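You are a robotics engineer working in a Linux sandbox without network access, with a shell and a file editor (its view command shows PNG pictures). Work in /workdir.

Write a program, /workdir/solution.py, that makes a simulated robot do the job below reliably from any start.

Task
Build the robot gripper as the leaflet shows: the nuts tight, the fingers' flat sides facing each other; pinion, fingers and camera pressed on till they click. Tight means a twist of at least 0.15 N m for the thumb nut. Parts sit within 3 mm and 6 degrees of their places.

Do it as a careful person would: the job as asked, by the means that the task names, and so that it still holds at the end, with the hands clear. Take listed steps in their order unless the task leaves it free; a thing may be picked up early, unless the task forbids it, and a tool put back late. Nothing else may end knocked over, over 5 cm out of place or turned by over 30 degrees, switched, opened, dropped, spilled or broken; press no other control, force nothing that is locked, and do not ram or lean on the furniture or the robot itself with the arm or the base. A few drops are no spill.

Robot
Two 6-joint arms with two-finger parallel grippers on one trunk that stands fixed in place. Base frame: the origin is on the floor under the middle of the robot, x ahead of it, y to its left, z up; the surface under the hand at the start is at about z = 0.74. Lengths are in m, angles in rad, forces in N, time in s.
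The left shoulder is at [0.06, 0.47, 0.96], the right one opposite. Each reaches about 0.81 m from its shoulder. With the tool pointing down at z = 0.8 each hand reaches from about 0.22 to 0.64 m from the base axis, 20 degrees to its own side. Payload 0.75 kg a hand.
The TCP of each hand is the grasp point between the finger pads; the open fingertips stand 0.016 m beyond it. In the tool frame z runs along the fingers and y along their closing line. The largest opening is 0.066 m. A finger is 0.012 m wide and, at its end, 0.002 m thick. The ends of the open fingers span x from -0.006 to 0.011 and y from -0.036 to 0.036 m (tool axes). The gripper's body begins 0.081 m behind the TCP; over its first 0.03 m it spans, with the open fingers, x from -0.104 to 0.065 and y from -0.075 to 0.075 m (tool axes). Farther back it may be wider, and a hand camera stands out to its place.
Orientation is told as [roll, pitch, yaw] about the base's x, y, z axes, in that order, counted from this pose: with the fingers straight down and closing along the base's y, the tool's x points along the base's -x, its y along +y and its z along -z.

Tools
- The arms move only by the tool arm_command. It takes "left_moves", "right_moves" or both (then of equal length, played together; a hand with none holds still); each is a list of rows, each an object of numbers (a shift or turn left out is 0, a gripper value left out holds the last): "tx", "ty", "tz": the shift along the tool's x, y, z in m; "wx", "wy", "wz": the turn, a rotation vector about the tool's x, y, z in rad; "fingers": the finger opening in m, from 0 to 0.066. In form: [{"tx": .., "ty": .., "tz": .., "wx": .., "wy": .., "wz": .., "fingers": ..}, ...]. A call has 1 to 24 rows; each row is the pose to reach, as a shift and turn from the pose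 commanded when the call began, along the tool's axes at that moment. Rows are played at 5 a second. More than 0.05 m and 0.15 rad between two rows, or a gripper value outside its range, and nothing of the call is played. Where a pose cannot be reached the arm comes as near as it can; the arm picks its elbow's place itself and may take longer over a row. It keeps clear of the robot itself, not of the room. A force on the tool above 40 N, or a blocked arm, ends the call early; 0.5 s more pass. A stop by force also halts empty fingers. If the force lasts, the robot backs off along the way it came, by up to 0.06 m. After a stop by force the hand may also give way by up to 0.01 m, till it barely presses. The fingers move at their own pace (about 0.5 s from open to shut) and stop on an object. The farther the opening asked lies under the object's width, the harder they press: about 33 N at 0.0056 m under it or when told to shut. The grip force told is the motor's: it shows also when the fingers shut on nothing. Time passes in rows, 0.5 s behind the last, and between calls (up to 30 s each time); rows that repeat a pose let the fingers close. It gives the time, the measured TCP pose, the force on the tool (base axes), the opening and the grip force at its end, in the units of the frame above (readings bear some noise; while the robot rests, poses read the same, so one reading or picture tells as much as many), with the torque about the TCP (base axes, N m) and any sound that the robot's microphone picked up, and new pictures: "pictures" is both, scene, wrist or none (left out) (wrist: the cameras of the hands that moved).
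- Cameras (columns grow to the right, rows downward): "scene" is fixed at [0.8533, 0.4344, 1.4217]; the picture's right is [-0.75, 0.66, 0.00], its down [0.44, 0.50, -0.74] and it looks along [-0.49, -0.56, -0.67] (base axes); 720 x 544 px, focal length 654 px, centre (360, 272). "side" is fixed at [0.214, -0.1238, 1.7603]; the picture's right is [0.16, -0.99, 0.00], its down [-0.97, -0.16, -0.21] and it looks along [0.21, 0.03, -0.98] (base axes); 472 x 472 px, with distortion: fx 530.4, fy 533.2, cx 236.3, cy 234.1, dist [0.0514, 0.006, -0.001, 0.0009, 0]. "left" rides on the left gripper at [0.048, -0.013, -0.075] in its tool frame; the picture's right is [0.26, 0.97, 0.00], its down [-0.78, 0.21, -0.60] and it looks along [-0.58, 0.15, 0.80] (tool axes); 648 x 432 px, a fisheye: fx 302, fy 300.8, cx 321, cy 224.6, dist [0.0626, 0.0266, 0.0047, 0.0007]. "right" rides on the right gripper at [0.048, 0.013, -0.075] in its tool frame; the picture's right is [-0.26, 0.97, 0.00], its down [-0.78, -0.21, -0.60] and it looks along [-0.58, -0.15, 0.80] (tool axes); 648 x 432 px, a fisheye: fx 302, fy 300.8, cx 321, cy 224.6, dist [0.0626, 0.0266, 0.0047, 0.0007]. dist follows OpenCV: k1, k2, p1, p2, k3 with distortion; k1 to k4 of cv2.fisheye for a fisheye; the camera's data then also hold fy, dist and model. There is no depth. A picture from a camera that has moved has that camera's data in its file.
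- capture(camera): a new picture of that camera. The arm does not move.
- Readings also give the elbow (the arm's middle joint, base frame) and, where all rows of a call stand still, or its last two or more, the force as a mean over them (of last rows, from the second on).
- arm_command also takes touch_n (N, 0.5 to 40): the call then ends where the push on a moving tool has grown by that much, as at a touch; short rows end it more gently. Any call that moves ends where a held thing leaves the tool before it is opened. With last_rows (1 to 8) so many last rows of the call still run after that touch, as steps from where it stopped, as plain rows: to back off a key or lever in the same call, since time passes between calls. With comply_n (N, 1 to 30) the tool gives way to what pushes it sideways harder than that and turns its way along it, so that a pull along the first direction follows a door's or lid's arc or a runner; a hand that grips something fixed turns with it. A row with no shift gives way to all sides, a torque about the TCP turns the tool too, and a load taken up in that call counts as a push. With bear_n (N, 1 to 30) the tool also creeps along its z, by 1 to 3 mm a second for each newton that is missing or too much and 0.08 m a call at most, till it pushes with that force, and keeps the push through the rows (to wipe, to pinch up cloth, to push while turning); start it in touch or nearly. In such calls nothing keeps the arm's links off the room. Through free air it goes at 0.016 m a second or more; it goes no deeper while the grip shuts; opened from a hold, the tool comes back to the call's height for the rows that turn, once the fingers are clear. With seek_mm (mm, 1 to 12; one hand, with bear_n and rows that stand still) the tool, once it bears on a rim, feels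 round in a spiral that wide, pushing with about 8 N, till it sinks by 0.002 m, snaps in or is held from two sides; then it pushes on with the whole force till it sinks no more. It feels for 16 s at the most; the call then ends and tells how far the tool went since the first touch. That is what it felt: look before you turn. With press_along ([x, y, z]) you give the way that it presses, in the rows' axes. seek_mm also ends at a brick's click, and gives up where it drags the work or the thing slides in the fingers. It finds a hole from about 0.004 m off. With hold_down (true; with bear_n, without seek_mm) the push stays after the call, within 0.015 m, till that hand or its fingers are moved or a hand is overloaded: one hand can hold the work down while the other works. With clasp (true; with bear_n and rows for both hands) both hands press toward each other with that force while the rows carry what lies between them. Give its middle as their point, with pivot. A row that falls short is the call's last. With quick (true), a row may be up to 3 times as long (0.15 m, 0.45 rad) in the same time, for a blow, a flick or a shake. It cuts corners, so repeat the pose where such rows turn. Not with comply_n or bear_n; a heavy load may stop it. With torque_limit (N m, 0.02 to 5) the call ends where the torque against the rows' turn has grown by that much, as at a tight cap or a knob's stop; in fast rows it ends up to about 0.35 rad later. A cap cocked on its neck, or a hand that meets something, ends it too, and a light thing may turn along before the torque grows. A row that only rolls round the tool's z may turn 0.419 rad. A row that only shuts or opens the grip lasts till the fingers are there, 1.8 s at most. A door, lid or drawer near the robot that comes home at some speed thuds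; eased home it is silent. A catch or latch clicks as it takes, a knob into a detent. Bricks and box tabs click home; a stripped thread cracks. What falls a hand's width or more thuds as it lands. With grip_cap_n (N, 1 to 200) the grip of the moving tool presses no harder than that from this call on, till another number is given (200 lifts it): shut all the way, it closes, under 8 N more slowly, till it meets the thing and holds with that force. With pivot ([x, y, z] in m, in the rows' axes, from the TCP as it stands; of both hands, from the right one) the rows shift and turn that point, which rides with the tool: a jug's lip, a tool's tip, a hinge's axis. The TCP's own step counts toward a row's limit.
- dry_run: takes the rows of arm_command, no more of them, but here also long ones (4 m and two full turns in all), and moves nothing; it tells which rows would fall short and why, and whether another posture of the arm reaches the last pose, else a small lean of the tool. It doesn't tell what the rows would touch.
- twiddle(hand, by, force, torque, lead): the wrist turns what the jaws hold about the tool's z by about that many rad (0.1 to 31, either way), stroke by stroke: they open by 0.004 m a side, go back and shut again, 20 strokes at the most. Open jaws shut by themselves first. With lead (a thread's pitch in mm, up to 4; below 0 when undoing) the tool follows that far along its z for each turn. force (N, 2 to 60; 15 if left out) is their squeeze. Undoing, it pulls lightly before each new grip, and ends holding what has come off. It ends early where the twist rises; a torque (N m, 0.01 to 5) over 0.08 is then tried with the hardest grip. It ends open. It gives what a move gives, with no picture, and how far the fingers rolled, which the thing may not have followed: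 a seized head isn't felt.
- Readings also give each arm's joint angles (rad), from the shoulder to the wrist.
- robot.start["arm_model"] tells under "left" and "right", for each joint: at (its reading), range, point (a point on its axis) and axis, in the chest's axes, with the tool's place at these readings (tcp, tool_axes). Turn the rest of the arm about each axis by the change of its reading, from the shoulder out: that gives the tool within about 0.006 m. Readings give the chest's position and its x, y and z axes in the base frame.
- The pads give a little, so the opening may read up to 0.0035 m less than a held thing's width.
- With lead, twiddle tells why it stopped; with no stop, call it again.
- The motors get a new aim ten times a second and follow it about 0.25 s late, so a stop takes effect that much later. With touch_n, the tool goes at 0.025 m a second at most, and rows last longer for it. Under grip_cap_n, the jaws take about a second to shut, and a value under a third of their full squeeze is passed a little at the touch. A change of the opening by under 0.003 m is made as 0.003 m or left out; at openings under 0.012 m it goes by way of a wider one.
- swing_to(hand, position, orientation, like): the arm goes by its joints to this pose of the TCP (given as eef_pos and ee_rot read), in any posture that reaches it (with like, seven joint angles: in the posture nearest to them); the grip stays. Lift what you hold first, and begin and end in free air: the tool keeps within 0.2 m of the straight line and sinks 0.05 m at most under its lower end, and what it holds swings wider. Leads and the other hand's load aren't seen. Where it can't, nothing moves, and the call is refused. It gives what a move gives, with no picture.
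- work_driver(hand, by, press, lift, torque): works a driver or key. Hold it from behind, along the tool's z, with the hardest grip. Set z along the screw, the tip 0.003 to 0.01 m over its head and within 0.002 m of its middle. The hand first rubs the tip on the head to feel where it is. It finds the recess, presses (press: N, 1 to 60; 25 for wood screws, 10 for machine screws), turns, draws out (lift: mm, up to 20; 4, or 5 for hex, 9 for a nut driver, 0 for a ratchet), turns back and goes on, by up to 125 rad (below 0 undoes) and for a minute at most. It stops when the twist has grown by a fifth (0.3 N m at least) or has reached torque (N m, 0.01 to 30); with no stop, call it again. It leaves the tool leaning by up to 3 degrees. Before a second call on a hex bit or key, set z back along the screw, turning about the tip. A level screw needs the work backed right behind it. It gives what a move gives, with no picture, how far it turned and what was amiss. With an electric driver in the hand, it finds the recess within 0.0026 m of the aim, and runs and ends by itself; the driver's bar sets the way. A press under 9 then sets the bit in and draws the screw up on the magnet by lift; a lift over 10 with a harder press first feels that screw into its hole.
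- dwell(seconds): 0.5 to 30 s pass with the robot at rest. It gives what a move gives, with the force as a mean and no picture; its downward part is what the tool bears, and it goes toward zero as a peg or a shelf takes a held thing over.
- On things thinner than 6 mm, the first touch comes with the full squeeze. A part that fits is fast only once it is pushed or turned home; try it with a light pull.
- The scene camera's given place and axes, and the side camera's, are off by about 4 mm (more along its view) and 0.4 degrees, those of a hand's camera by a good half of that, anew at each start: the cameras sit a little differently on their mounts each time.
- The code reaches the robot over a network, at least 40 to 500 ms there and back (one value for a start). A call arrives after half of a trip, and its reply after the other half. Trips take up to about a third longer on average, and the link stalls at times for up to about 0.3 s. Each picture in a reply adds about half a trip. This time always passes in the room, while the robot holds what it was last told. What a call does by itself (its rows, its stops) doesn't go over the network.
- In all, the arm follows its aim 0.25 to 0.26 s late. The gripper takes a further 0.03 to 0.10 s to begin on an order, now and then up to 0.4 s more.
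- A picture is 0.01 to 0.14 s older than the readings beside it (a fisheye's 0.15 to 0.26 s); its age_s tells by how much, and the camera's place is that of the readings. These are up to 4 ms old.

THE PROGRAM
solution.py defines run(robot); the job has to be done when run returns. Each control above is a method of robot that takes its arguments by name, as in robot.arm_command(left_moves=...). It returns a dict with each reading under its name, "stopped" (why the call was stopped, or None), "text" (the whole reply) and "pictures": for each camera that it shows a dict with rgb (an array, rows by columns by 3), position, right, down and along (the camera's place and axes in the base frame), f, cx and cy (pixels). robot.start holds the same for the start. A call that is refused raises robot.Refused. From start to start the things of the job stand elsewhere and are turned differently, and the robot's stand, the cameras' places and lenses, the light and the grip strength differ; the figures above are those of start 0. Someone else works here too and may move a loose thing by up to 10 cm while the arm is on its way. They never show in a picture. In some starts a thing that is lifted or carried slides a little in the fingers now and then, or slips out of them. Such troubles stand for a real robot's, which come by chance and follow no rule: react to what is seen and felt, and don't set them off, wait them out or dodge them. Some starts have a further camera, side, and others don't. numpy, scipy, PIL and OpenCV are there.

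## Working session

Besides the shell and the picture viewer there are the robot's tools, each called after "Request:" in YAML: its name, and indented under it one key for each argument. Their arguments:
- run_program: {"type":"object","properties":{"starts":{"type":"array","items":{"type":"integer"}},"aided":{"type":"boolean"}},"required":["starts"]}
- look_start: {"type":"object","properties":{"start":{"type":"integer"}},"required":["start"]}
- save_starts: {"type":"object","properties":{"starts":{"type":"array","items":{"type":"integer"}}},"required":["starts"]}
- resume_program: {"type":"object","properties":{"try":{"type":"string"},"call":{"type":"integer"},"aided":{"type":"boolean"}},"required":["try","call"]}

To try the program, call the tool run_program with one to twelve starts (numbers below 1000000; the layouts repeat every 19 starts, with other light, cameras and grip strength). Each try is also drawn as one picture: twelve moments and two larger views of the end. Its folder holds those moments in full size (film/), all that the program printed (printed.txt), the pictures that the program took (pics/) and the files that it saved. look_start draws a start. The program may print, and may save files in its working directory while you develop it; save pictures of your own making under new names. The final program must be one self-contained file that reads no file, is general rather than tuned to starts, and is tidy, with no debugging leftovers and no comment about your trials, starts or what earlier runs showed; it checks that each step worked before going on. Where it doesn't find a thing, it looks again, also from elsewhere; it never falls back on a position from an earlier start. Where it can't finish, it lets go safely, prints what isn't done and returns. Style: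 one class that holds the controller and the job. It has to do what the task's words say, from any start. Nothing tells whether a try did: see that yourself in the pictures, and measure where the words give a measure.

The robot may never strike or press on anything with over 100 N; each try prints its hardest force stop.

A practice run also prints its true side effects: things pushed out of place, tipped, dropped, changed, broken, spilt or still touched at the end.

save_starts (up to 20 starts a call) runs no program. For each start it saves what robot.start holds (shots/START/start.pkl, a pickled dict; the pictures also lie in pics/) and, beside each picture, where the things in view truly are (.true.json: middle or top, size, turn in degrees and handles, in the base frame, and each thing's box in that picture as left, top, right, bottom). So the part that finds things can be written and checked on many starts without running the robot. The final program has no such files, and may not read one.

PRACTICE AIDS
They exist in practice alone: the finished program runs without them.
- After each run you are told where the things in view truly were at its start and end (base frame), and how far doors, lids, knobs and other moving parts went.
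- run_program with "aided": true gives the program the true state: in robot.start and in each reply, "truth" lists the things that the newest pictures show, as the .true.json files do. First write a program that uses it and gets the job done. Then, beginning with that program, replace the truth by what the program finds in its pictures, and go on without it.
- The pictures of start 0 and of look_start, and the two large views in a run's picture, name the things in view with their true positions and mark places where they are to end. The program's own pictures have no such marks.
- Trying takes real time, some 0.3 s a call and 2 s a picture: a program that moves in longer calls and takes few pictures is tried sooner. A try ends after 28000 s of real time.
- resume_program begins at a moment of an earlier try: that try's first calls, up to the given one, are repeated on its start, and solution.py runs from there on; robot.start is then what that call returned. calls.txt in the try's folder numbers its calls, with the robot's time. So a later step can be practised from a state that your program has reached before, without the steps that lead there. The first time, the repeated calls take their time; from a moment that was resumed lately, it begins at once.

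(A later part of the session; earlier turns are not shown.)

Request:
run_program:
  starts: [0,7,10,12]

```text
start 0: the program ran to its end; ended at 89 s after 28 calls; force stops 0; side effects: none; picture: runs/013_start0/film.png
truly, at the start (base frame, m): servo middle [0.559, -0.009, 0.776], turned 127.0 degrees; rack track middle [0.348, 0.115, 0.758], turned -90.0 degrees; rack middle [0.328, -0.158, 0.763], turned 104.0 degrees; keeper strip middle [0.506, 0.115, 0.764], turned -90.0 degrees; fingertip pad middle [0.375, -0.343, 0.761], turned -147.0 degrees; rack middle [0.359, -0.423, 0.763], turned -11.0 degrees; keeper strip middle [0.552, 0.115, 0.764], turned -90.0 degrees; fingertip pad middle [0.294, -0.239, 0.761], turned -22.0 degrees; pinion middle [0.386, 0.238, 0.758], turned 90.0 degrees; finger middle [0.433, -0.255, 0.782], turned -90.0 degrees; finger middle [0.433, -0.31, 0.782], turned -90.0 degrees; thumb nut middle [0.538, -0.343, 0.758], turned -116.0 degrees; thumb nut middle [0.54, -0.073, 0.758], turned -53.0 degrees; thumb nut middle [0.478, -0.407, 0.758], turned 142.0 degrees; thumb nut middle [0.526, -0.242, 0.758], turned -81.0 degrees; wrist camera middle [0.476, 0.259, 0.771], turned 28.0 degrees
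truly, at the end (base frame, m): servo middle [0.559, -0.009, 0.776], turned 127.0 degrees; rack track middle [0.348, 0.115, 0.758], turned -90.0 degrees; rack middle [0.328, -0.158, 0.763], turned 104.0 degrees; keeper strip middle [0.506, 0.115, 0.764], turned -90.0 degrees; fingertip pad middle [0.375, -0.343, 0.761], turned -147.0 degrees; rack middle [0.359, -0.423, 0.763], turned -11.0 degrees; keeper strip middle [0.552, 0.115, 0.764], turned -90.0 degrees; fingertip pad middle [0.294, -0.239, 0.761], turned -22.0 degrees; pinion middle [0.386, 0.238, 0.758], turned 90.0 degrees; finger middle [0.433, -0.255, 0.782], turned -90.0 degrees; finger middle [0.433, -0.31, 0.782], turned -90.0 degrees; thumb nut middle [0.538, -0.343, 0.758], turned -116.0 degrees; thumb nut middle [0.54, -0.073, 0.758], turned -53.0 degrees; thumb nut middle [0.478, -0.407, 0.758], turned 142.0 degrees; thumb nut middle [0.526, -0.242, 0.758], turned -81.0 degrees; wrist camera middle [0.476, 0.259, 0.771], turned 28.0 degrees
base right 0.72 1757 [-4.99  0.12 -1.39 -0.5   0.62  0.81] 8.9
base right 0.68 1730 [ 0.66  0.13 -0.03 -0.    0.24  0.05] 12.1
base right 0.73 1197 [ 0.26  0.57  0.08  0.25  0.16 -0.06] 15.4
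base right 0.69 1356 [ 1.11 -1.29 -0.23 -0.45 -0.2   0.  ] 18.8
base right 0.72 1491 [ 0.51  0.7   0.99  0.07 -0.22 -0.08] 22.4
base right 0.73 1224 [-0.07 -0.24 -0.08  0.16  0.03  0.12] 25.3
base right 0.71 1163 [-0.23  2.34  1.08  0.44 -0.12  0.34] 29.9
base left 0.69 1768 [-3.34  9.51 -3.02  1.28  1.61  2.78] 38.4
base left 0.67 1531 [ 0.54 -1.24  1.05 -0.48 -0.21  0.05] 42.9
base left 0.72 1198 [ 0.07  0.19  0.54 -0.31 -0.34  0.08] 46.3
base left 0.67 1340 [ 0.32  0.41  0.03  0.43  0.02 -0.08] 51.5
base left 0.7 1368 [-0.82  0.64  0.2   0.02  0.25 -0.06] 54.1
base left 0.71 1407 [ 0.05  0.05 -0.19 -0.16 -0.07  0.17] 56.4
base left 0.67 1604 [-0.31  0.3  -0.09  0.24  0.12 -0.03] 62.8
[ -0.14  -0.13  -2.06  -6.23  -3.36  -1.22   6.38  -4.63 -20.76  18.97   0.03  -0.07  -0.01  -1.22  -0.15   0.25   1.96   5.81  -5.54 -15.56 -30.28  60.08  -0.13  -0.16   0.01  -2.68   1.24  -0.46] 0.9724147581496093 [ 467.7  -103.34  747.94    0.      0.     -0.36] 12.604335593

start 7: the program ran to its end; ended at 105 s after 29 calls; force stops 0; side effects: none; picture: runs/013_start7/film.png
truly, at the start (base frame, m): servo middle [0.31, -0.126, 0.776], turned -43.0 degrees; rack track middle [0.298, 0.065, 0.758], turned -90.0 degrees; rack middle [0.418, -0.506, 0.757], turned 125.0 degrees; keeper strip middle [0.456, 0.065, 0.764], turned -90.0 degrees; fingertip pad middle [0.258, -0.329, 0.761], turned 156.0 degrees; rack middle [0.559, -0.446, 0.754], turned -46.0 degrees; keeper strip middle [0.502, 0.065, 0.764], turned -90.0 degrees; fingertip pad middle [0.295, -0.396, 0.761], turned -94.0 degrees; pinion middle [0.471, -0.058, 0.758], turned -67.0 degrees; finger middle [0.383, -0.305, 0.782], turned -90.0 degrees; finger middle [0.383, -0.36,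 0.782], turned -90.0 degrees; thumb nut middle [0.344, -0.399, 0.758], turned -9.0 degrees; thumb nut middle [0.508, -0.191, 0.758], turned -15.0 degrees; thumb nut middle [0.475, -0.116, 0.758], turned 40.0 degrees; thumb nut middle [0.303, -0.197, 0.758], turned -84.0 degrees; wrist camera middle [0.306, 0.191, 0.771], turned 28.0 degrees
truly, at the end (base frame, m): servo middle [0.31, -0.126, 0.776], turned -43.0 degrees; rack track middle [0.298, 0.065, 0.758], turned -90.0 degrees; rack middle [0.418, -0.506, 0.757], turned 125.0 degrees; keeper strip middle [0.456, 0.065, 0.764], turned -90.0 degrees; fingertip pad middle [0.258, -0.329, 0.761], turned 156.0 degrees; rack middle [0.559, -0.446, 0.754], turned -46.0 degrees; keeper strip middle [0.502, 0.065, 0.764], turned -90.0 degrees; fingertip pad middle [0.295, -0.396, 0.761], turned -94.0 degrees; pinion middle [0.471, -0.058, 0.758], turned -67.0 degrees; finger middle [0.383, -0.305, 0.782], turned -90.0 degrees; finger middle [0.383, -0.36, 0.782], turned -90.0 degrees; thumb nut middle [0.344, -0.399, 0.758], turned -9.0 degrees; thumb nut middle [0.508, -0.191, 0.758], turned -15.0 degrees; thumb nut middle [0.475, -0.116, 0.758], turned 40.0 degrees; thumb nut middle [0.303, -0.197, 0.758], turned -84.0 degrees; wrist camera middle [0.306, 0.191, 0.771], turned 28.0 degrees
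base right 0.76 1708 [-0.95  8.22 -0.23  0.79  0.08  1.16] 9.8
base right 0.7 1598 [-0.23  0.57  0.45  0.16 -0.07 -0.04] 13.3
base right 0.73 1212 [ 0.34  0.6   0.25  0.46  0.04 -0.08] 16.8
base right 0.71 1522 [ 0.48  0.35  0.51 -0.19  0.04 -0.07] 21.3
base right 0.73 1502 [-0.15  0.2   0.13  0.02 -0.22 -0.05] 25.8
base right 0.76 1372 [ 0.34 -0.54 -0.49 -0.12 -0.11 -0.07] 34.4
base right 0.72 1442 [-0.28 -0.5   0.09 -0.2  -0.05 -0.01] 40.5
base left 0.66 1769 [  1.88 -18.59   9.36  -2.55  -2.5   -1.07] 50.8
base left 0.66 1551 [-0.17 -0.69  0.98 -0.25 -0.23 -0.02] 55.3
base left 0.67 1800 [-0.62 -0.16  0.12 -0.06 -0.05 -0.19] 58.6
base left 0.71 1476 [ 0.47  0.55  0.18  0.33 -0.2   0.12] 64.4
base left 0.71 1570 [-0.09 -0.1   0.5  -0.03 -0.11  0.01] 68.7
base left 0.66 1650 [ 0.41 -0.48  1.68 -0.12 -0.24 -0.12] 71.3
base left 0.67 1392 [-0.22 -0.26 -0.18  0.03  0.1   0.  ] 77.3
[  0.02  -0.11  -0.17   7.25  10.76  -1.99   3.3  -12.27  10.79  26.34  -0.15  -0.14  -0.02  -2.36   1.72   0.23  16.05   1.44  -2.91 -16.71  65.35 -10.66  -0.2   -0.24   0.02  -3.76   1.8   -0.67] 0.6235481180732004 [ 407.78 -148.32  749.83    0.      0.      0.42] 12.114149593999999

start 10: the program ran to its end; ended at 109 s after 28 calls; force stops 0; side effects: none; picture: runs/013_start10/film.png
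truly, at the start (base frame, m): servo middle [0.378, 0.052, 0.776], turned 35.0 degrees; rack track middle [0.426, 0.402, 0.758], turned -102.0 degrees; rack middle [0.384, -0.179, 0.763], turned -19.0 degrees; keeper strip middle [0.556, 0.265, 0.764], turned -90.0 degrees; fingertip pad middle [0.405, -0.03, 0.761], turned -58.0 degrees; rack middle [0.397, -0.297, 0.763], turned -123.0 degrees; keeper strip middle [0.602, 0.265, 0.764], turned -90.0 degrees; fingertip pad middle [0.397, -0.062, 0.761], turned 84.0 degrees; pinion middle [0.376, 0.157, 0.758], turned -113.0 degrees; finger middle [0.483, -0.105, 0.782], turned -90.0 degrees; finger middle [0.483, -0.16, 0.782], turned -90.0 degrees; thumb nut middle [0.618, 0.012, 0.758], turned 161.0 degrees; thumb nut middle [0.426, -0.113, 0.758], turned -83.0 degrees; thumb nut middle [0.618, -0.166, 0.758], turned -13.0 degrees; thumb nut middle [0.622, -0.269, 0.758], turned 139.0 degrees; wrist camera middle [0.622, 0.142, 0.771], turned -139.0 degrees
truly, at the end (base frame, m): servo middle [0.378, 0.052, 0.776], turned 35.0 degrees; rack track middle [0.426, 0.402, 0.758], turned -102.0 degrees; rack middle [0.384, -0.179, 0.763], turned -19.0 degrees; keeper strip middle [0.556, 0.265, 0.764], turned -90.0 degrees; fingertip pad middle [0.405, -0.03, 0.761], turned -58.0 degrees; rack middle [0.397, -0.297, 0.763], turned -123.0 degrees; keeper strip middle [0.602, 0.265, 0.764], turned -90.0 degrees; fingertip pad middle [0.397, -0.062, 0.761], turned 84.0 degrees; pinion middle [0.376, 0.157, 0.758], turned -113.0 degrees; finger middle [0.483, -0.105, 0.782], turned -90.0 degrees; finger middle [0.483, -0.16, 0.782], turned -90.0 degrees; thumb nut middle [0.618, 0.012, 0.758], turned 161.0 degrees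; thumb nut middle [0.426, -0.113, 0.758], turned -83.0 degrees; thumb nut middle [0.618, -0.166, 0.758], turned -13.0 degrees; thumb nut middle [0.622, -0.269, 0.758], turned 139.0 degrees; wrist camera middle [0.622, 0.142, 0.771], turned -139.0 degrees
base left 0.69 1838 [12.41  7.36 -3.77  3.12 -1.49 -0.81] 10.2
base left 0.72 1289 [ 0.16  0.38 -0.07  0.   -0.5   0.28] 14.9
base left 0.69 1294 [ 0.26  0.05 -0.18 -0.02 -0.39 -0.16] 17.9
base left 0.75 1448 [ 0.1  -1.67  1.56 -0.48 -0.15  0.01] 22.8
base left 0.68 1617 [-0.87  0.1  -0.11 -0.09  0.08 -0.24] 28.7
base left 0.77 1559 [-0.22  0.1  -0.08  0.04  0.15 -0.02] 32.4
base left 0.69 1481 [-0.04  0.6   0.17  0.23 -0.09 -0.21] 40.5
base right 0.64 1787 [ 2.96  7.51 -3.61 -1.25  0.4   1.76] 48.6
base right 0.66 1532 [-0.76 -0.2  -0.08  0.31  0.2   0.11] 53.7
base right 0.71 1183 [ 0.36  0.44  1.16  0.48 -0.51 -0.08] 57.5
base right 0.68 1335 [ 0.86 -0.6  -0.03 -0.23 -0.2  -0.16] 63.2
base right 0.65 1620 [ 0.09 -0.3  -0.28 -0.29  0.15  0.02] 67.7
base right 0.71 1802 [-2.33  0.69 -1.    0.05  0.42 -0.07] 71.5
base right 0.66 1502 [ 0.57  0.02  0.41 -0.08 -0.18 -0.04] 81.4
[ -0.11   0.03   0.03   1.74  -4.26 -11.93  19.47   2.88 -25.44  13.94  -0.11  -0.22  -0.02  -3.46   1.48   0.45  20.67  -6.59   4.27 -62.94 -12.95  13.35  -0.14  -0.09   0.01  -1.4    1.28  -0.45] 1.024300216521798 [515.99  47.42 750.03   0.     0.     0.1 ] 13.550315118999999

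start 12: the program ran to its end; ended at 94 s after 29 calls; force stops 0; side effects: none; picture: runs/013_start12/film.png
truly, at the start (base frame, m): servo middle [0.32, 0.038, 0.776], turned -15.0 degrees; rack track middle [0.376, 0.191, 0.758], turned -49.0 degrees; rack middle [0.531, 0.018, 0.763], turned 60.0 degrees; keeper strip middle [0.506, 0.215, 0.764], turned -90.0 degrees; fingertip pad middle [0.307, -0.347, 0.761], turned 13.0 degrees; rack middle [0.298, -0.093, 0.763], turned 89.0 degrees; keeper strip middle [0.552, 0.215, 0.764], turned -90.0 degrees; fingertip pad middle [0.472, -0.111, 0.761], turned -56.0 degrees; pinion middle [0.6, 0.104, 0.748], turned 124.0 degrees; finger middle [0.433, -0.155, 0.782], turned -90.0 degrees; finger middle [0.433, -0.21, 0.782], turned -90.0 degrees; thumb nut middle [0.46, -0.337, 0.758], turned 35.0 degrees; thumb nut middle [0.548, -0.229, 0.758], turned -22.0 degrees; thumb nut middle [0.383, -0.123, 0.758], turned -115.0 degrees; thumb nut middle [0.62, -0.337, 0.748], turned 36.0 degrees; wrist camera middle [0.531, 0.322, 0.771], turned 163.0 degrees
truly, at the end (base frame, m): servo middle [0.32, 0.038, 0.776], turned -15.0 degrees; rack track middle [0.376, 0.191, 0.758], turned -49.0 degrees; rack middle [0.531, 0.018, 0.763], turned 60.0 degrees; keeper strip middle [0.506, 0.215, 0.764], turned -90.0 degrees; fingertip pad middle [0.307, -0.347, 0.761], turned 13.0 degrees; rack middle [0.298, -0.093, 0.763], turned 89.0 degrees; keeper strip middle [0.552, 0.215, 0.764], turned -90.0 degrees; fingertip pad middle [0.472, -0.111, 0.761], turned -56.0 degrees; pinion middle [0.6, 0.104, 0.748], turned 124.0 degrees; finger middle [0.433, -0.155, 0.782], turned -90.0 degrees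; finger middle [0.433, -0.21, 0.782], turned -90.0 degrees; thumb nut middle [0.46, -0.337, 0.758], turned 35.0 degrees; thumb nut middle [0.548, -0.229, 0.758], turned -22.0 degrees; thumb nut middle [0.383, -0.123, 0.758], turned -115.0 degrees; thumb nut middle [0.62, -0.337, 0.748], turned 36.0 degrees; wrist camera middle [0.531, 0.322, 0.771], turned 163.0 degrees
base right 0.67 1783 [-4.68  8.57  0.22  1.5   0.32 -1.12] 10.1
base right 0.66 1463 [-0.59  0.66  0.32  0.49  0.01  0.06] 14.5
base right 0.62 1323 [ 0.2  -0.22 -0.88 -0.16  0.07  0.06] 17.2
base right 0.69 1328 [ 0.    1.06  0.99  0.45  0.04 -0.17] 20.8
base right 0.66 1272 [ 0.28  0.62  1.16  0.12 -0.34 -0.11] 23.1
base right 0.63 1670 [-0.23 -0.31 -0.12  0.1   0.23  0.06] 28.0
base right 0.67 1376 [-0.99  1.02  0.08 -0.16 -0.07  0.4 ] 35.0
base left 0.6 1748 [-8.86  2.12 -0.41 -2.58  4.26  4.72] 43.8
base left 0.61 1427 [ 0.18 -0.64 -0.06  0.04 -0.42 -0.01] 48.5
base left 0.57 1269 [ 3.02 -0.18  2.46 -0.   -0.97  0.03] 51.3
base left 0.67 1265 [-1.33 -1.3  -0.   -0.86  0.17 -0.07] 55.2
base left 0.63 1222 [-0.33 -0.67 -0.2  -0.41 -0.2   0.08] 57.5
base left 0.57 1658 [-0.66 -1.08  0.45 -0.2   0.34 -0.61] 62.4
base left 0.54 1783 [-0.91 -0.1  -0.16 -0.24  0.44 -0.21] 66.6
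[  0.69  -0.39  -1.64 -15.68  -0.47   2.67  -3.53 -23.09  23.    -1.45  -0.09  -0.16  -0.01  -2.46   1.18   0.33 -29.93   9.87  -8.92  65.11 -18.7   61.56  -0.48  -0.28   0.01  -4.44   4.67  -0.96] 1.4076811482886535 [463.11  -3.67 748.36   0.     0.    -0.9 ] 11.191956513000001
```

```bash
cd /workdir; ls; wc -l src/*.py dev/*.py
```

```text
dev
pics
runs
shots
solution.py
src
start0
tmp
   229 src/a_geo.py
   218 src/b_vision.py
   111 src/c_arm.py
   158 src/d_kit.py
   339 src/e_core.py
    40 dev/ba0.py
    21 dev/cal.py
    17 dev/cal2.py
    26 dev/cal3.py
    21 dev/cal4.py
    26 dev/col1.py
    22 dev/dbg.py
    55 dev/dims.py
    18 dev/f1.py
    20 dev/f2.py
    29 dev/f3.py
    21 dev/f4.py
    26 dev/fg0.py
    25 dev/fg1.py
    55 dev/fg2.py
    16 dev/fg3.py
   288 dev/geo.py
    24 dev/id1.py
    16 dev/lf.py
   150 dev/lib.py
    37 dev/parts.py
    15 dev/plot.py
    19 dev/t_mount.py
  2042 total
```

```bash
cd /workdir; cat src/a_geo.py src/b_vision.py
```

```text
import itertools
from types import SimpleNamespace as Rec
import cv2
import numpy as np
from scipy.optimize import least_squares
from scipy.spatial import ConvexHull
from scipy.spatial.transform import Rotation

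MM = 0.001
UP = np.array([0.0, 0.0, 1.0])


# ---------------------------------------------------------------- rigid motions

def unit(v):
    v = np.asarray(v, float)
    return v / (np.linalg.norm(v, axis=-1, keepdims=True) + 1e-12)


def turn(w):
    """Rotation matrix of a rotation vector."""
    return cv2.Rodrigues(np.array(w, float))[0]


def turn_vector(R):
    return Rotation.from_matrix(R).as_rotvec()


def angle_of(R):
    return float(np.arccos(np.clip((np.trace(R[:3, :3]) - 1) / 2, -1, 1)))


def rot_x(a):
    return turn([a, 0, 0])


def rot_y(a):
    return turn([0, a, 0])


def rot_z(a):
    return turn([0, 0, a])


def pose(R=None, p=None):
    M = np.eye(4)
    if R is not None:
        M[:3, :3] = R
    if p is not None:
        M[:3, 3] = p
    return M


def shift(p):
    return pose(None, p)


def inverse(M):
    return np.linalg.inv(M)


def move(M, points):
    return np.asarray(points) @ M[:3, :3].T + M[:3, 3]


def twist(x):
    """Pose of a six-vector: shift, then rotation vector."""
    return pose(turn(x[3:6]), x[:3])


def twist_of(M):
    return np.r_[M[:3, 3], turn_vector(M[:3, :3])]


# ---------------------------------------------------------------- cameras

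def lens_of(picture):
    return Rec(f=np.array([picture['f'], picture.get('fy', picture['f'])]),
               c=np.array([picture['cx'], picture['cy']]),
               k=np.array(picture.get('dist', np.zeros(5)), float),
               fisheye=picture.get('model') == 'fisheye')


def place_of(picture):
    u, _, vt = np.linalg.svd(np.array([picture['right'], picture['down'], picture['along']], float).T)
    return pose(u @ vt, picture['position'])


def project(lens, points):
    """Pixels of points given in the camera's axes."""
    x, y, z, k = points[..., 0], points[..., 1], points[..., 2], lens.k
    if lens.fisheye:
        r = np.hypot(x, y) + 1e-12
        t = np.arctan2(r, z)
        s = t * t
        g = t * (1 + s * (k[0] + s * (k[1] + s * (k[2] + s * k[3])))) / r
        return np.stack([x * g, y * g], -1) * lens.f + lens.c
    z = np.maximum(z, 1e-3)
    x, y = x / z, y / z
    s = x * x + y * y
    g = 1 + s * (k[0] + s * (k[1] + s * k[4]))
    return np.stack([x * g + 2 * k[2] * x * y + k[3] * (s + 2 * x * x),
                     y * g + k[2] * (s + 2 * y * y) + 2 * k[3] * x * y], -1) * lens.f + lens.c


def rays(lens, pixels):
    """Unit rays, in the camera's axes, through pixels."""
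    q, k = (np.asarray(pixels, float) - lens.c) / lens.f, lens.k
    if lens.fisheye:
        d = np.linalg.norm(q, axis=-1) + 1e-12
        t = d.copy()
        for _ in range(6):
            s = t * t
            t = t - ((t * (1 + s * (k[0] + s * (k[1] + s * (k[2] + s * k[3])))) - d)
                     / (1 + s * (3 * k[0] + s * (5 * k[1] + s * (7 * k[2] + s * 9 * k[3])))))
        return np.concatenate([q * (np.sin(t) / d)[..., None], np.cos(t)[..., None]], -1)
    v = np.concatenate([q, np.ones(q.shape[:-1] + (1,))], -1)
    for _ in range(6):
        v[..., :2] += q - (project(lens, v) - lens.c) / lens.f
    return unit(v)


def pixel_jacobian(lens, points):
    """Pixels, and their derivatives by the points (n, 2, 3)."""
    px = project(lens, points)
    return px, np.stack([(project(lens, points + 1e-6 * e) - px) * 1e6 for e in np.eye(3)], -1)


def sample(image, px):
    """Bilinear samples of an image at an (n, m, 2) array of pixels."""
    return cv2.remap(image, px.astype(np.float32), None, cv2.INTER_LINEAR, borderMode=cv2.BORDER_REPLICATE)


# ---------------------------------------------------------------- shapes (given in mm, kept in m)

def outline(x0, x1, y0, y1, z, r=0.0):
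    """A rectangle at height z, with corners rounded by r."""
    corners = [(x1 - r, y1 - r), (x0 + r, y1 - r), (x0 + r, y0 + r), (x1 - r, y0 + r)]
    arc = np.linspace(0, np.pi / 2, 5) if r else [0.0]
    return np.array([(x + r * np.cos(a + i * np.pi / 2), y + r * np.sin(a + i * np.pi / 2), z)
                     for i, (x, y) in enumerate(corners) for a in arc])


def circle(x, y, z, r, n=24):
    a = np.arange(n) * 2 * np.pi / n
    r = r * 2 / (1 + np.cos(np.pi / n))
    return np.stack([x + r * np.cos(a), y + r * np.sin(a), np.full(n, float(z))], -1)


def block(x0, x1, y0, y1, z0, z1, r=0.0):
    return outline(x0, x1, y0, y1, z0, r), outline(x0, x1, y0, y1, z1, r)


def rod(x, y, r, z0, z1, r1=None):
    return circle(x, y, z0, r), circle(x, y, z1, r if r1 is None else r1)


def frame(outer, inner, z0, z1):
    """Four walls between two rectangles (x0, x1, y0, y1)."""
    (a, b, c, d), (e, f, g, h) = outer, inner
    return [block(a, e, c, d, z0, z1), block(f, b, c, d, z0, z1),
            block(a, b, c, g, z0, z1), block(a, b, h, d, z0, z1)]


def depth_in(shape, points):
    """How far points lie inside a shape; outside, minus a lower bound of their distance."""
    h = points @ shape.normals.T - shape.offsets
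    return -np.maximum.reduceat(h, shape.starts, axis=-1).min(-1)


def make_shape(solids, rings=(), step=1.0):
    """A body of convex solids (bottom and top polygon each), with points along all its edges.

    rings are rims of holes: (polygon, sign of the z normal of the face they lie in)."""
    vertices, normals, offsets, starts, edges = [], [], [], [], []
    for low, high in solids:
        n, first = len(low), len(vertices)
        vertices += [*low, *high]
        side = unit(np.cross(np.roll(low, -1, 0) - low + np.roll(high, -1, 0) - high,
                             high - low + np.roll(high - low, -1, 0)))
        starts.append(len(normals))
        normals += [*side, -UP, UP]
        offsets += [*(side * low).sum(1), -low[0, 2], high[0, 2]]
        for i in range(n):
            j = (i + 1) % n
            edges += [(first + i, first + j, side[i], -UP, 0), (first + n + i, first + n + j, side[i], UP, 0),
                      (first + i, first + n + i, side[i], side[i - 1], int(side[i] @ side[i - 1] > 0.9))]
    for ring, sign in rings:
        n, first = len(ring), len(vertices)
        vertices += [*ring]
        edges += [(first + i, first + (i + 1) % n, sign * UP, sign * UP, 2) for i in range(n)]
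    V = np.array(vertices) * MM
    shape = Rec(corners=np.vstack([np.vstack(s) for s in solids]) * MM, normals=np.array(normals),
                offsets=np.array(offsets) * MM, starts=np.array(starts))
    ends = np.cumsum([0] + [2 * len(low) for low, _ in solids])
    shape.slices = [slice(i, j) for i, j in zip(ends, ends[1:])]
    low, high = shape.corners.min(0), shape.corners.max(0)
    shape.low, shape.high = low, high
    shape.middle, shape.radius = (low + high) / 2, np.linalg.norm(high - low) / 2
    a, b, n1, n2, kind = (np.array(column) for column in zip(*edges))
    count = np.maximum(1, np.round(np.linalg.norm(V[b] - V[a], axis=1) / (step * MM))).astype(int)
    edge = np.repeat(np.arange(len(a)), count)
    along = np.concatenate([(np.arange(c) + 0.5) / c for c in count])[:, None]
    a, b, n1, n2, kind = a[edge], b[edge], n1[edge], n2[edge], kind[edge]
    P = V[a] * (1 - along) + V[b] * along
    inside = sum(depth_in(shape, P + 0.05 * MM * (i * n1 + j * n2)) > 0 for i in (-1, 1) for j in (-1, 1))
    keep = (kind == 2) | np.where(kind == 1, depth_in(shape, P + 0.05 * MM * (n1 + n2)) < 0, inside % 2 == 1)
    keep[np.setdiff1d(np.flatnonzero(keep), np.flatnonzero(keep)[
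        np.unique(np.round(P[keep] / (0.3 * step * MM)), axis=0, return_index=True)[1]])] = False
    shape.points, shape.tangents = P[keep], unit(V[b] - V[a])[keep]
    shape.n1, shape.n2, shape.kind, shape.edge = n1[keep], n2[keep], kind[keep], edge[keep]
    shape.convex = (inside == 1)[keep] | (shape.kind == 1)
    return shape


def blocked(shape, eye, points, skin=0.15 * MM):
    """Which points the shape hides from the eye (all in the shape's axes)."""
    d = points - eye
    out = np.zeros(len(points), bool)
    to_middle = shape.middle - eye
    near = np.linalg.norm(np.cross(unit(d), to_middle), axis=1) < shape.radius + abs(skin)
    if near.any():
        slope = (d[near] @ shape.normals.T).astype(np.float32)
        slope[np.abs(slope) < 1e-9] = 1e-9
        t = (shape.offsets - skin - shape.normals @ eye).astype(np.float32) / slope
        enter = np.maximum.reduceat(np.where(slope < 0, t, np.float32(0)), shape.starts, axis=1)
        leave = np.minimum.reduceat(np.where(slope > 0, t, np.float32(1)), shape.starts, axis=1)
        out[near] = (enter < leave).any(1)
    return out
from a_geo import *


# ---------------------------------------------------------------- pictures

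MAT_COLOUR = np.array([150, 180, 205], np.float32)


def make_view(picture):
    """A picture with its lens and place; covers are (shape, pose in the camera's axes, margin) of what hides it."""
    image = cv2.GaussianBlur(np.asarray(picture['rgb']).astype(np.float32), (0, 0), 0.7)
    return Rec(image=image, lens=lens_of(picture), camera=place_of(picture), gain=np.ones(3, np.float32),
               covers=[], arm=None)


def in_picture(view, points):
    """Pixels of points given in the camera's axes, and which of them lie in the picture."""
    px = project(view.lens, points)
    h, w = view.image.shape[:2]
    inside = (points[..., 2] > 0.01) & (px > 3).all(-1) & (px < (w - 4, h - 4)).all(-1)
    if view.lens.fisheye:
        inside &= np.linalg.norm(px - view.lens.c, axis=-1) < 0.54 * w
    return px, inside


def likeness(rgb, colour):
    """From -1 to 1: how well balanced pixels match one of the kit's colours."""
    logs = np.log(rgb + 8)
    u, v, light = logs[..., 0] - logs[..., 1], logs[..., 2] - logs[..., 1], rgb.max(-1)
    tests = {
        'red': lambda: [(u - 0.55) / 0.25, (v + 0.55) / 0.2],
        'blue': lambda: [(v - 0.4) / 0.12],
        'yellow': lambda: [(-v - 0.9 * u - 0.32) / 0.1, (0.5 - u) / 0.08],
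        'orange': lambda: [(u - 0.42) / 0.1, (-v - 0.5) / 0.15],
        'black': lambda: [(105 - light) / 20, (0.4 - np.abs(u)) / 0.1, (0.33 - np.abs(v)) / 0.08],
        'grey': lambda: [(150 - light) / 15, (u + 0.16) / 0.04, (0.2 - u) / 0.06, (0.25 - np.abs(v)) / 0.06],
        'white': lambda: [(light - 105) / 20, (u - v + 0.14) / 0.07, (0.26 - u + v) / 0.07],
        'mat': lambda: [(light - 100) / 20, (v - u - 0.17) / 0.06, (0.55 - v + u) / 0.1],
    }
    return np.clip(np.minimum.reduce(tests[colour]()), -1, 1).astype(np.float32)


def seen_edges(view, shape, M, covers):
    """Indices of the edge points that a view shows of a shape at M; poses are in the camera's axes."""
    eye = inverse(M)[:3, 3]
    d = unit(eye - shape.points)
    f1, f2 = (d * shape.n1).sum(1), (d * shape.n2).sum(1)
    facing = np.where(shape.kind == 1, f1 * f2 < 0, np.maximum(f1, f2) > 0.03)
    i = np.flatnonzero(facing | ~shape.convex & (shape.kind == 0))
    i = i[in_picture(view, move(M, shape.points[i]))[1]]
    for other, N, margin in covers:
        back = inverse(N)
        i = i[~blocked(other, back[:3, 3], move(back @ M, shape.points[i]), -margin)]
    return i[~blocked(shape, eye, shape.points[i])]


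def contour_sides(shape, eye, i):
    """For edge points on a shape's contour the direction out of it, for the others zero."""
    across = unit(np.cross(shape.tangents[i], shape.points[i] - eye))
    hit = [blocked(shape, eye, eye + 3 * (shape.points[i] + s * 0.5 * MM * across - eye), 0) for s in (-1, 1)]
    return across * (hit[0].astype(float) - hit[1])[:, None]


def edge_lines(view, points, tangents):
    """Pixels of edge points (camera's axes), the edges' normals there, and the pixels gained along them per metre."""
    px, J = pixel_jacobian(view.lens, points)
    t = unit(np.einsum('nij,nj->ni', J, tangents))
    normal = np.stack([-t[:, 1], t[:, 0]], -1)
    return px, normal, np.einsum('ni,nij->nj', normal, J)


def edge_offsets(view, px, normal, edge, sigma):
    """For each point the offset of the picture's likeliest edge along its normal, and that edge's strength."""
    reach = np.ceil(2.5 * sigma)
    s = np.arange(-reach - 1, reach + 1.01, 0.5)
    colours = np.sqrt(sample(view.image, px[:, None] + normal[:, None] * s[None, :, None]) * view.gain + 10) * 22
    slope = colours[:, 2:] - colours[:, :-2]
    total, count = slope.copy(), np.ones(len(px))
    for k in (1, 2):
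        same = edge[k:] == edge[:-k]
        total[k:][same] += slope[:-k][same]
        total[:-k][same] += slope[k:][same]
        count[k:] += same
        count[:-k] += same
    g = np.sqrt((total ** 2).sum(-1)) / count[:, None]
    left, mid, right, s = g[:, :-2], g[:, 1:-1], g[:, 2:], s[2:-2]
    strength = mid ** 2 / (mid ** 2 + 7.0 ** 2)
    merit = np.where((mid >= left) & (mid > right), strength * np.exp(-0.5 * (s / sigma) ** 2), 0)
    rows, best = np.arange(len(px)), merit.argmax(1)
    a, b, c = left[rows, best], mid[rows, best], right[rows, best]
    offset = s[best] + 0.25 * np.clip((c - a) / np.maximum(2 * b - a - c, 1e-6), -1, 1)
    return offset, np.where(merit[rows, best] > 0, strength[rows, best], 0)


def colour_offsets(view, px, outward, colour, sigma):
    """For each contour point the offset outward at which the colour ends, and how sharply it does."""
    reach = int(np.ceil(2 * sigma))
    s = np.arange(-reach - 3, reach + 3.01)
    like = likeness(sample(view.image, px[:, None] + outward[:, None] * s[None, :, None]) * view.gain, colour)
    step = (like[:, :-5] + like[:, 1:-4] + like[:, 2:-3] - like[:, 3:-2] - like[:, 4:-1] - like[:, 5:]) / 6
    s = s[2:-3] + 0.5
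    best = (step * np.exp(-0.25 * (s / sigma) ** 2)).argmax(1)
    return s[best], np.clip(step[np.arange(len(px)), best], 0, 1)


def nudged(M, x, about):
    """A pose shifted by x[:3] and turned by x[3:] about a point."""
    R = turn(x[3:])
    return pose(R, about + x[:3] - R @ about) @ M


def fit(bodies, M, sights, spread, sigmas, colour=None, others=()):
    """Refine the pose M of a rigid group of (shape, pose) on the edges in some (view, camera pose).

    spread: how far M may be off, in shift and turn. sigmas: search widths in pixels, round by round;
    with a colour, those over 2 go by that colour's contour. others: (shape, pose) that may stand in front."""
    start, middle = M, move(bodies[0][1], bodies[0][0].middle)
    prior = np.diag(1 / np.asarray(spread, float) ** 2)
    seen, known, support, count = [], np.zeros((6, 6)), 0.0, 0
    for round_, sigma in enumerate(sigmas):
        if round_ % 3 == 0:
            seen = [piece for view, camera in sights for piece in seen_pieces(bodies, M, view, camera, others, colour)]
        about = move(M, middle)
        known, pull, support, count = np.zeros((6, 6)), np.zeros(6), 0.0, 0
        for view, camera, points, tangents, edge, outward in seen:
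            to_camera = inverse(camera) @ M
            px, normal, gain = edge_lines(view, move(to_camera, points), tangents @ to_camera[:3, :3].T)
            if colour and sigma > 2:
                side = np.sign((gain * (outward @ to_camera[:3, :3].T)).sum(1))
                offset, weight = colour_offsets(view, px, normal * side[:, None], colour, sigma)
                offset, weight = offset * side, weight * side ** 2
            else:
                offset, weight = edge_offsets(view, px, normal, edge, sigma)
            support += (weight * np.exp(-0.5 * (offset / 0.7) ** 2)).sum()
            count += len(px)
            weight = weight / (1 + (offset / (0.6 * sigma)) ** 2) / max(2, sigma) ** 2 * 2
            gain = gain @ camera[:3, :3].T
            J = np.hstack([gain, np.cross(move(M, points) - about, gain)])
            known += J.T @ (J * weight[:, None])
            pull += J.T @ (weight * offset)
        gone = np.r_[about - move(start, middle), turn_vector(M[:3, :3] @ start[:3, :3].T)]
        M = nudged(M, np.linalg.solve(known + prior, pull - prior @ gone), about)
    return Rec(pose=M, known=known, support=support / (count + 10), count=count)


def seen_pieces(bodies, M, view, camera, others, colour):
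    """The edge points that a view shows of each body of a group, in the group's axes."""
    back = inverse(camera)
    placed = [(shape, back @ M @ N, 0.3 * MM) for shape, N in bodies]
    front = view.covers + [(shape, back @ N, MM) for shape, N in others]
    for k, (shape, N) in enumerate(bodies):
        i = seen_edges(view, shape, placed[k][1], front + placed[:k] + placed[k + 1:])
        if len(i):
            outward = contour_sides(shape, inverse(placed[k][1])[:3, 3], i) @ N[:3, :3].T if colour else None
            yield view, camera, move(N, shape.points[i]), shape.tangents[i] @ N[:3, :3].T, shape.edge[i], outward


def paint(canvas, shape, M, focal, value=1, grow=0):
    """Draw the silhouette of a shape at M into the middle of a pinhole picture."""
    points = move(M, shape.corners)
    px = points[:, :2] / np.maximum(points[:, 2:], 0.004) * focal + (len(canvas) - 1) / 2
    px = np.clip(px * 16, -3e5, 3e5).astype(np.int32)
    for solid in shape.slices:
        if points[solid, 2].max() > 0.004:
            hull = cv2.convexHull(px[solid])
            cv2.fillConvexPoly(canvas, hull, value, cv2.LINE_8, 4)
            if grow:
                cv2.polylines(canvas, [hull], True, value, 2 * grow, cv2.LINE_8, 4)
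    return canvas


def make_patch(view, camera, point, half, size, others=()):
    """A square pinhole picture round a point, half metres to each side, with a mask of what is not hidden."""
    target = move(inverse(camera), point)
    along = unit(target)
    right = unit(np.cross([0, 1, 0], along))
    axes = pose(np.stack([right, np.cross(along, right), along], 1))
    focal = (size - 1) / 2 * np.linalg.norm(target) / half
    steps = (np.arange(size) - (size - 1) / 2) / focal
    grid = np.stack([*np.meshgrid(steps, steps), np.ones((size, size))], -1)
    px, inside = in_picture(view, grid @ axes[:3, :3].T)
    hidden = np.zeros((size, size), np.uint8)
    for shape, N, _ in view.covers:
        paint(hidden, shape, inverse(axes) @ N, focal, grow=1)
    for shape, N in others:
        paint(hidden, shape, inverse(camera @ axes) @ N, focal)
    return Rec(rgb=sample(view.image, px) * view.gain, free=inside & (hidden == 0), focal=focal, camera=camera @ axes)


def stencil(shape, M, focal, size):
    """A shape's silhouette and a narrow band round it."""
    inner = paint(np.zeros((size, size), np.uint8), shape, M, focal)
    inner = cv2.erode(inner, np.ones((2, 2), np.uint8), anchor=(0, 0)) | cv2.erode(inner, np.ones((2, 2), np.uint8))
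    return inner.astype(np.float32), (cv2.dilate(inner, np.ones((7, 7), np.uint8)) - inner).astype(np.float32)


def match_outlines(patch, colour, shape, poses, size):
    """Slide the silhouette of each pose over a patch; gives (contrast, pose turned to its best place)."""
    like = likeness(patch.rgb, colour) * patch.free
    eye, back, found = patch.camera[:3, 3], inverse(patch.camera), []
    for M in poses:
        inner, band = stencil(shape, back @ M, patch.focal, size)
        weights = inner / (inner.sum() + 1) - band / (band.sum() + 1)
        _, best, _, place = cv2.minMaxLoc(cv2.matchTemplate(like, weights, cv2.TM_CCORR))
        off = (np.array(place) - (len(like) - size) / 2) / patch.focal
        middle = move(M, shape.middle)
        ray = patch.camera[:3, :3] @ np.r_[off, 1]
        found.append((best / 2, M, eye + unit(ray) * np.linalg.norm(middle - eye) - middle))
    return sorted(found, key=lambda item: -item[0])


def contrast(view, camera, shape, M, colour, others=()):
    """From -1 to 1, how well a shape at M fills a blot of its colour; and how much of it is in sight."""
    patch = make_patch(view, camera, move(M, shape.middle), 1.25 * shape.radius, 96, others)
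    inner, band = stencil(shape, inverse(patch.camera) @ M, patch.focal, 96)
    like, inner_seen, band_seen = likeness(patch.rgb, colour), inner * patch.free, band * patch.free
    return Rec(inside=(like * inner_seen).sum() / (inner_seen.sum() + 5), seen=inner_seen.sum() / (inner.sum() + 1),
               outside=(like * band_seen).sum() / (band_seen.sum() + 5))
```

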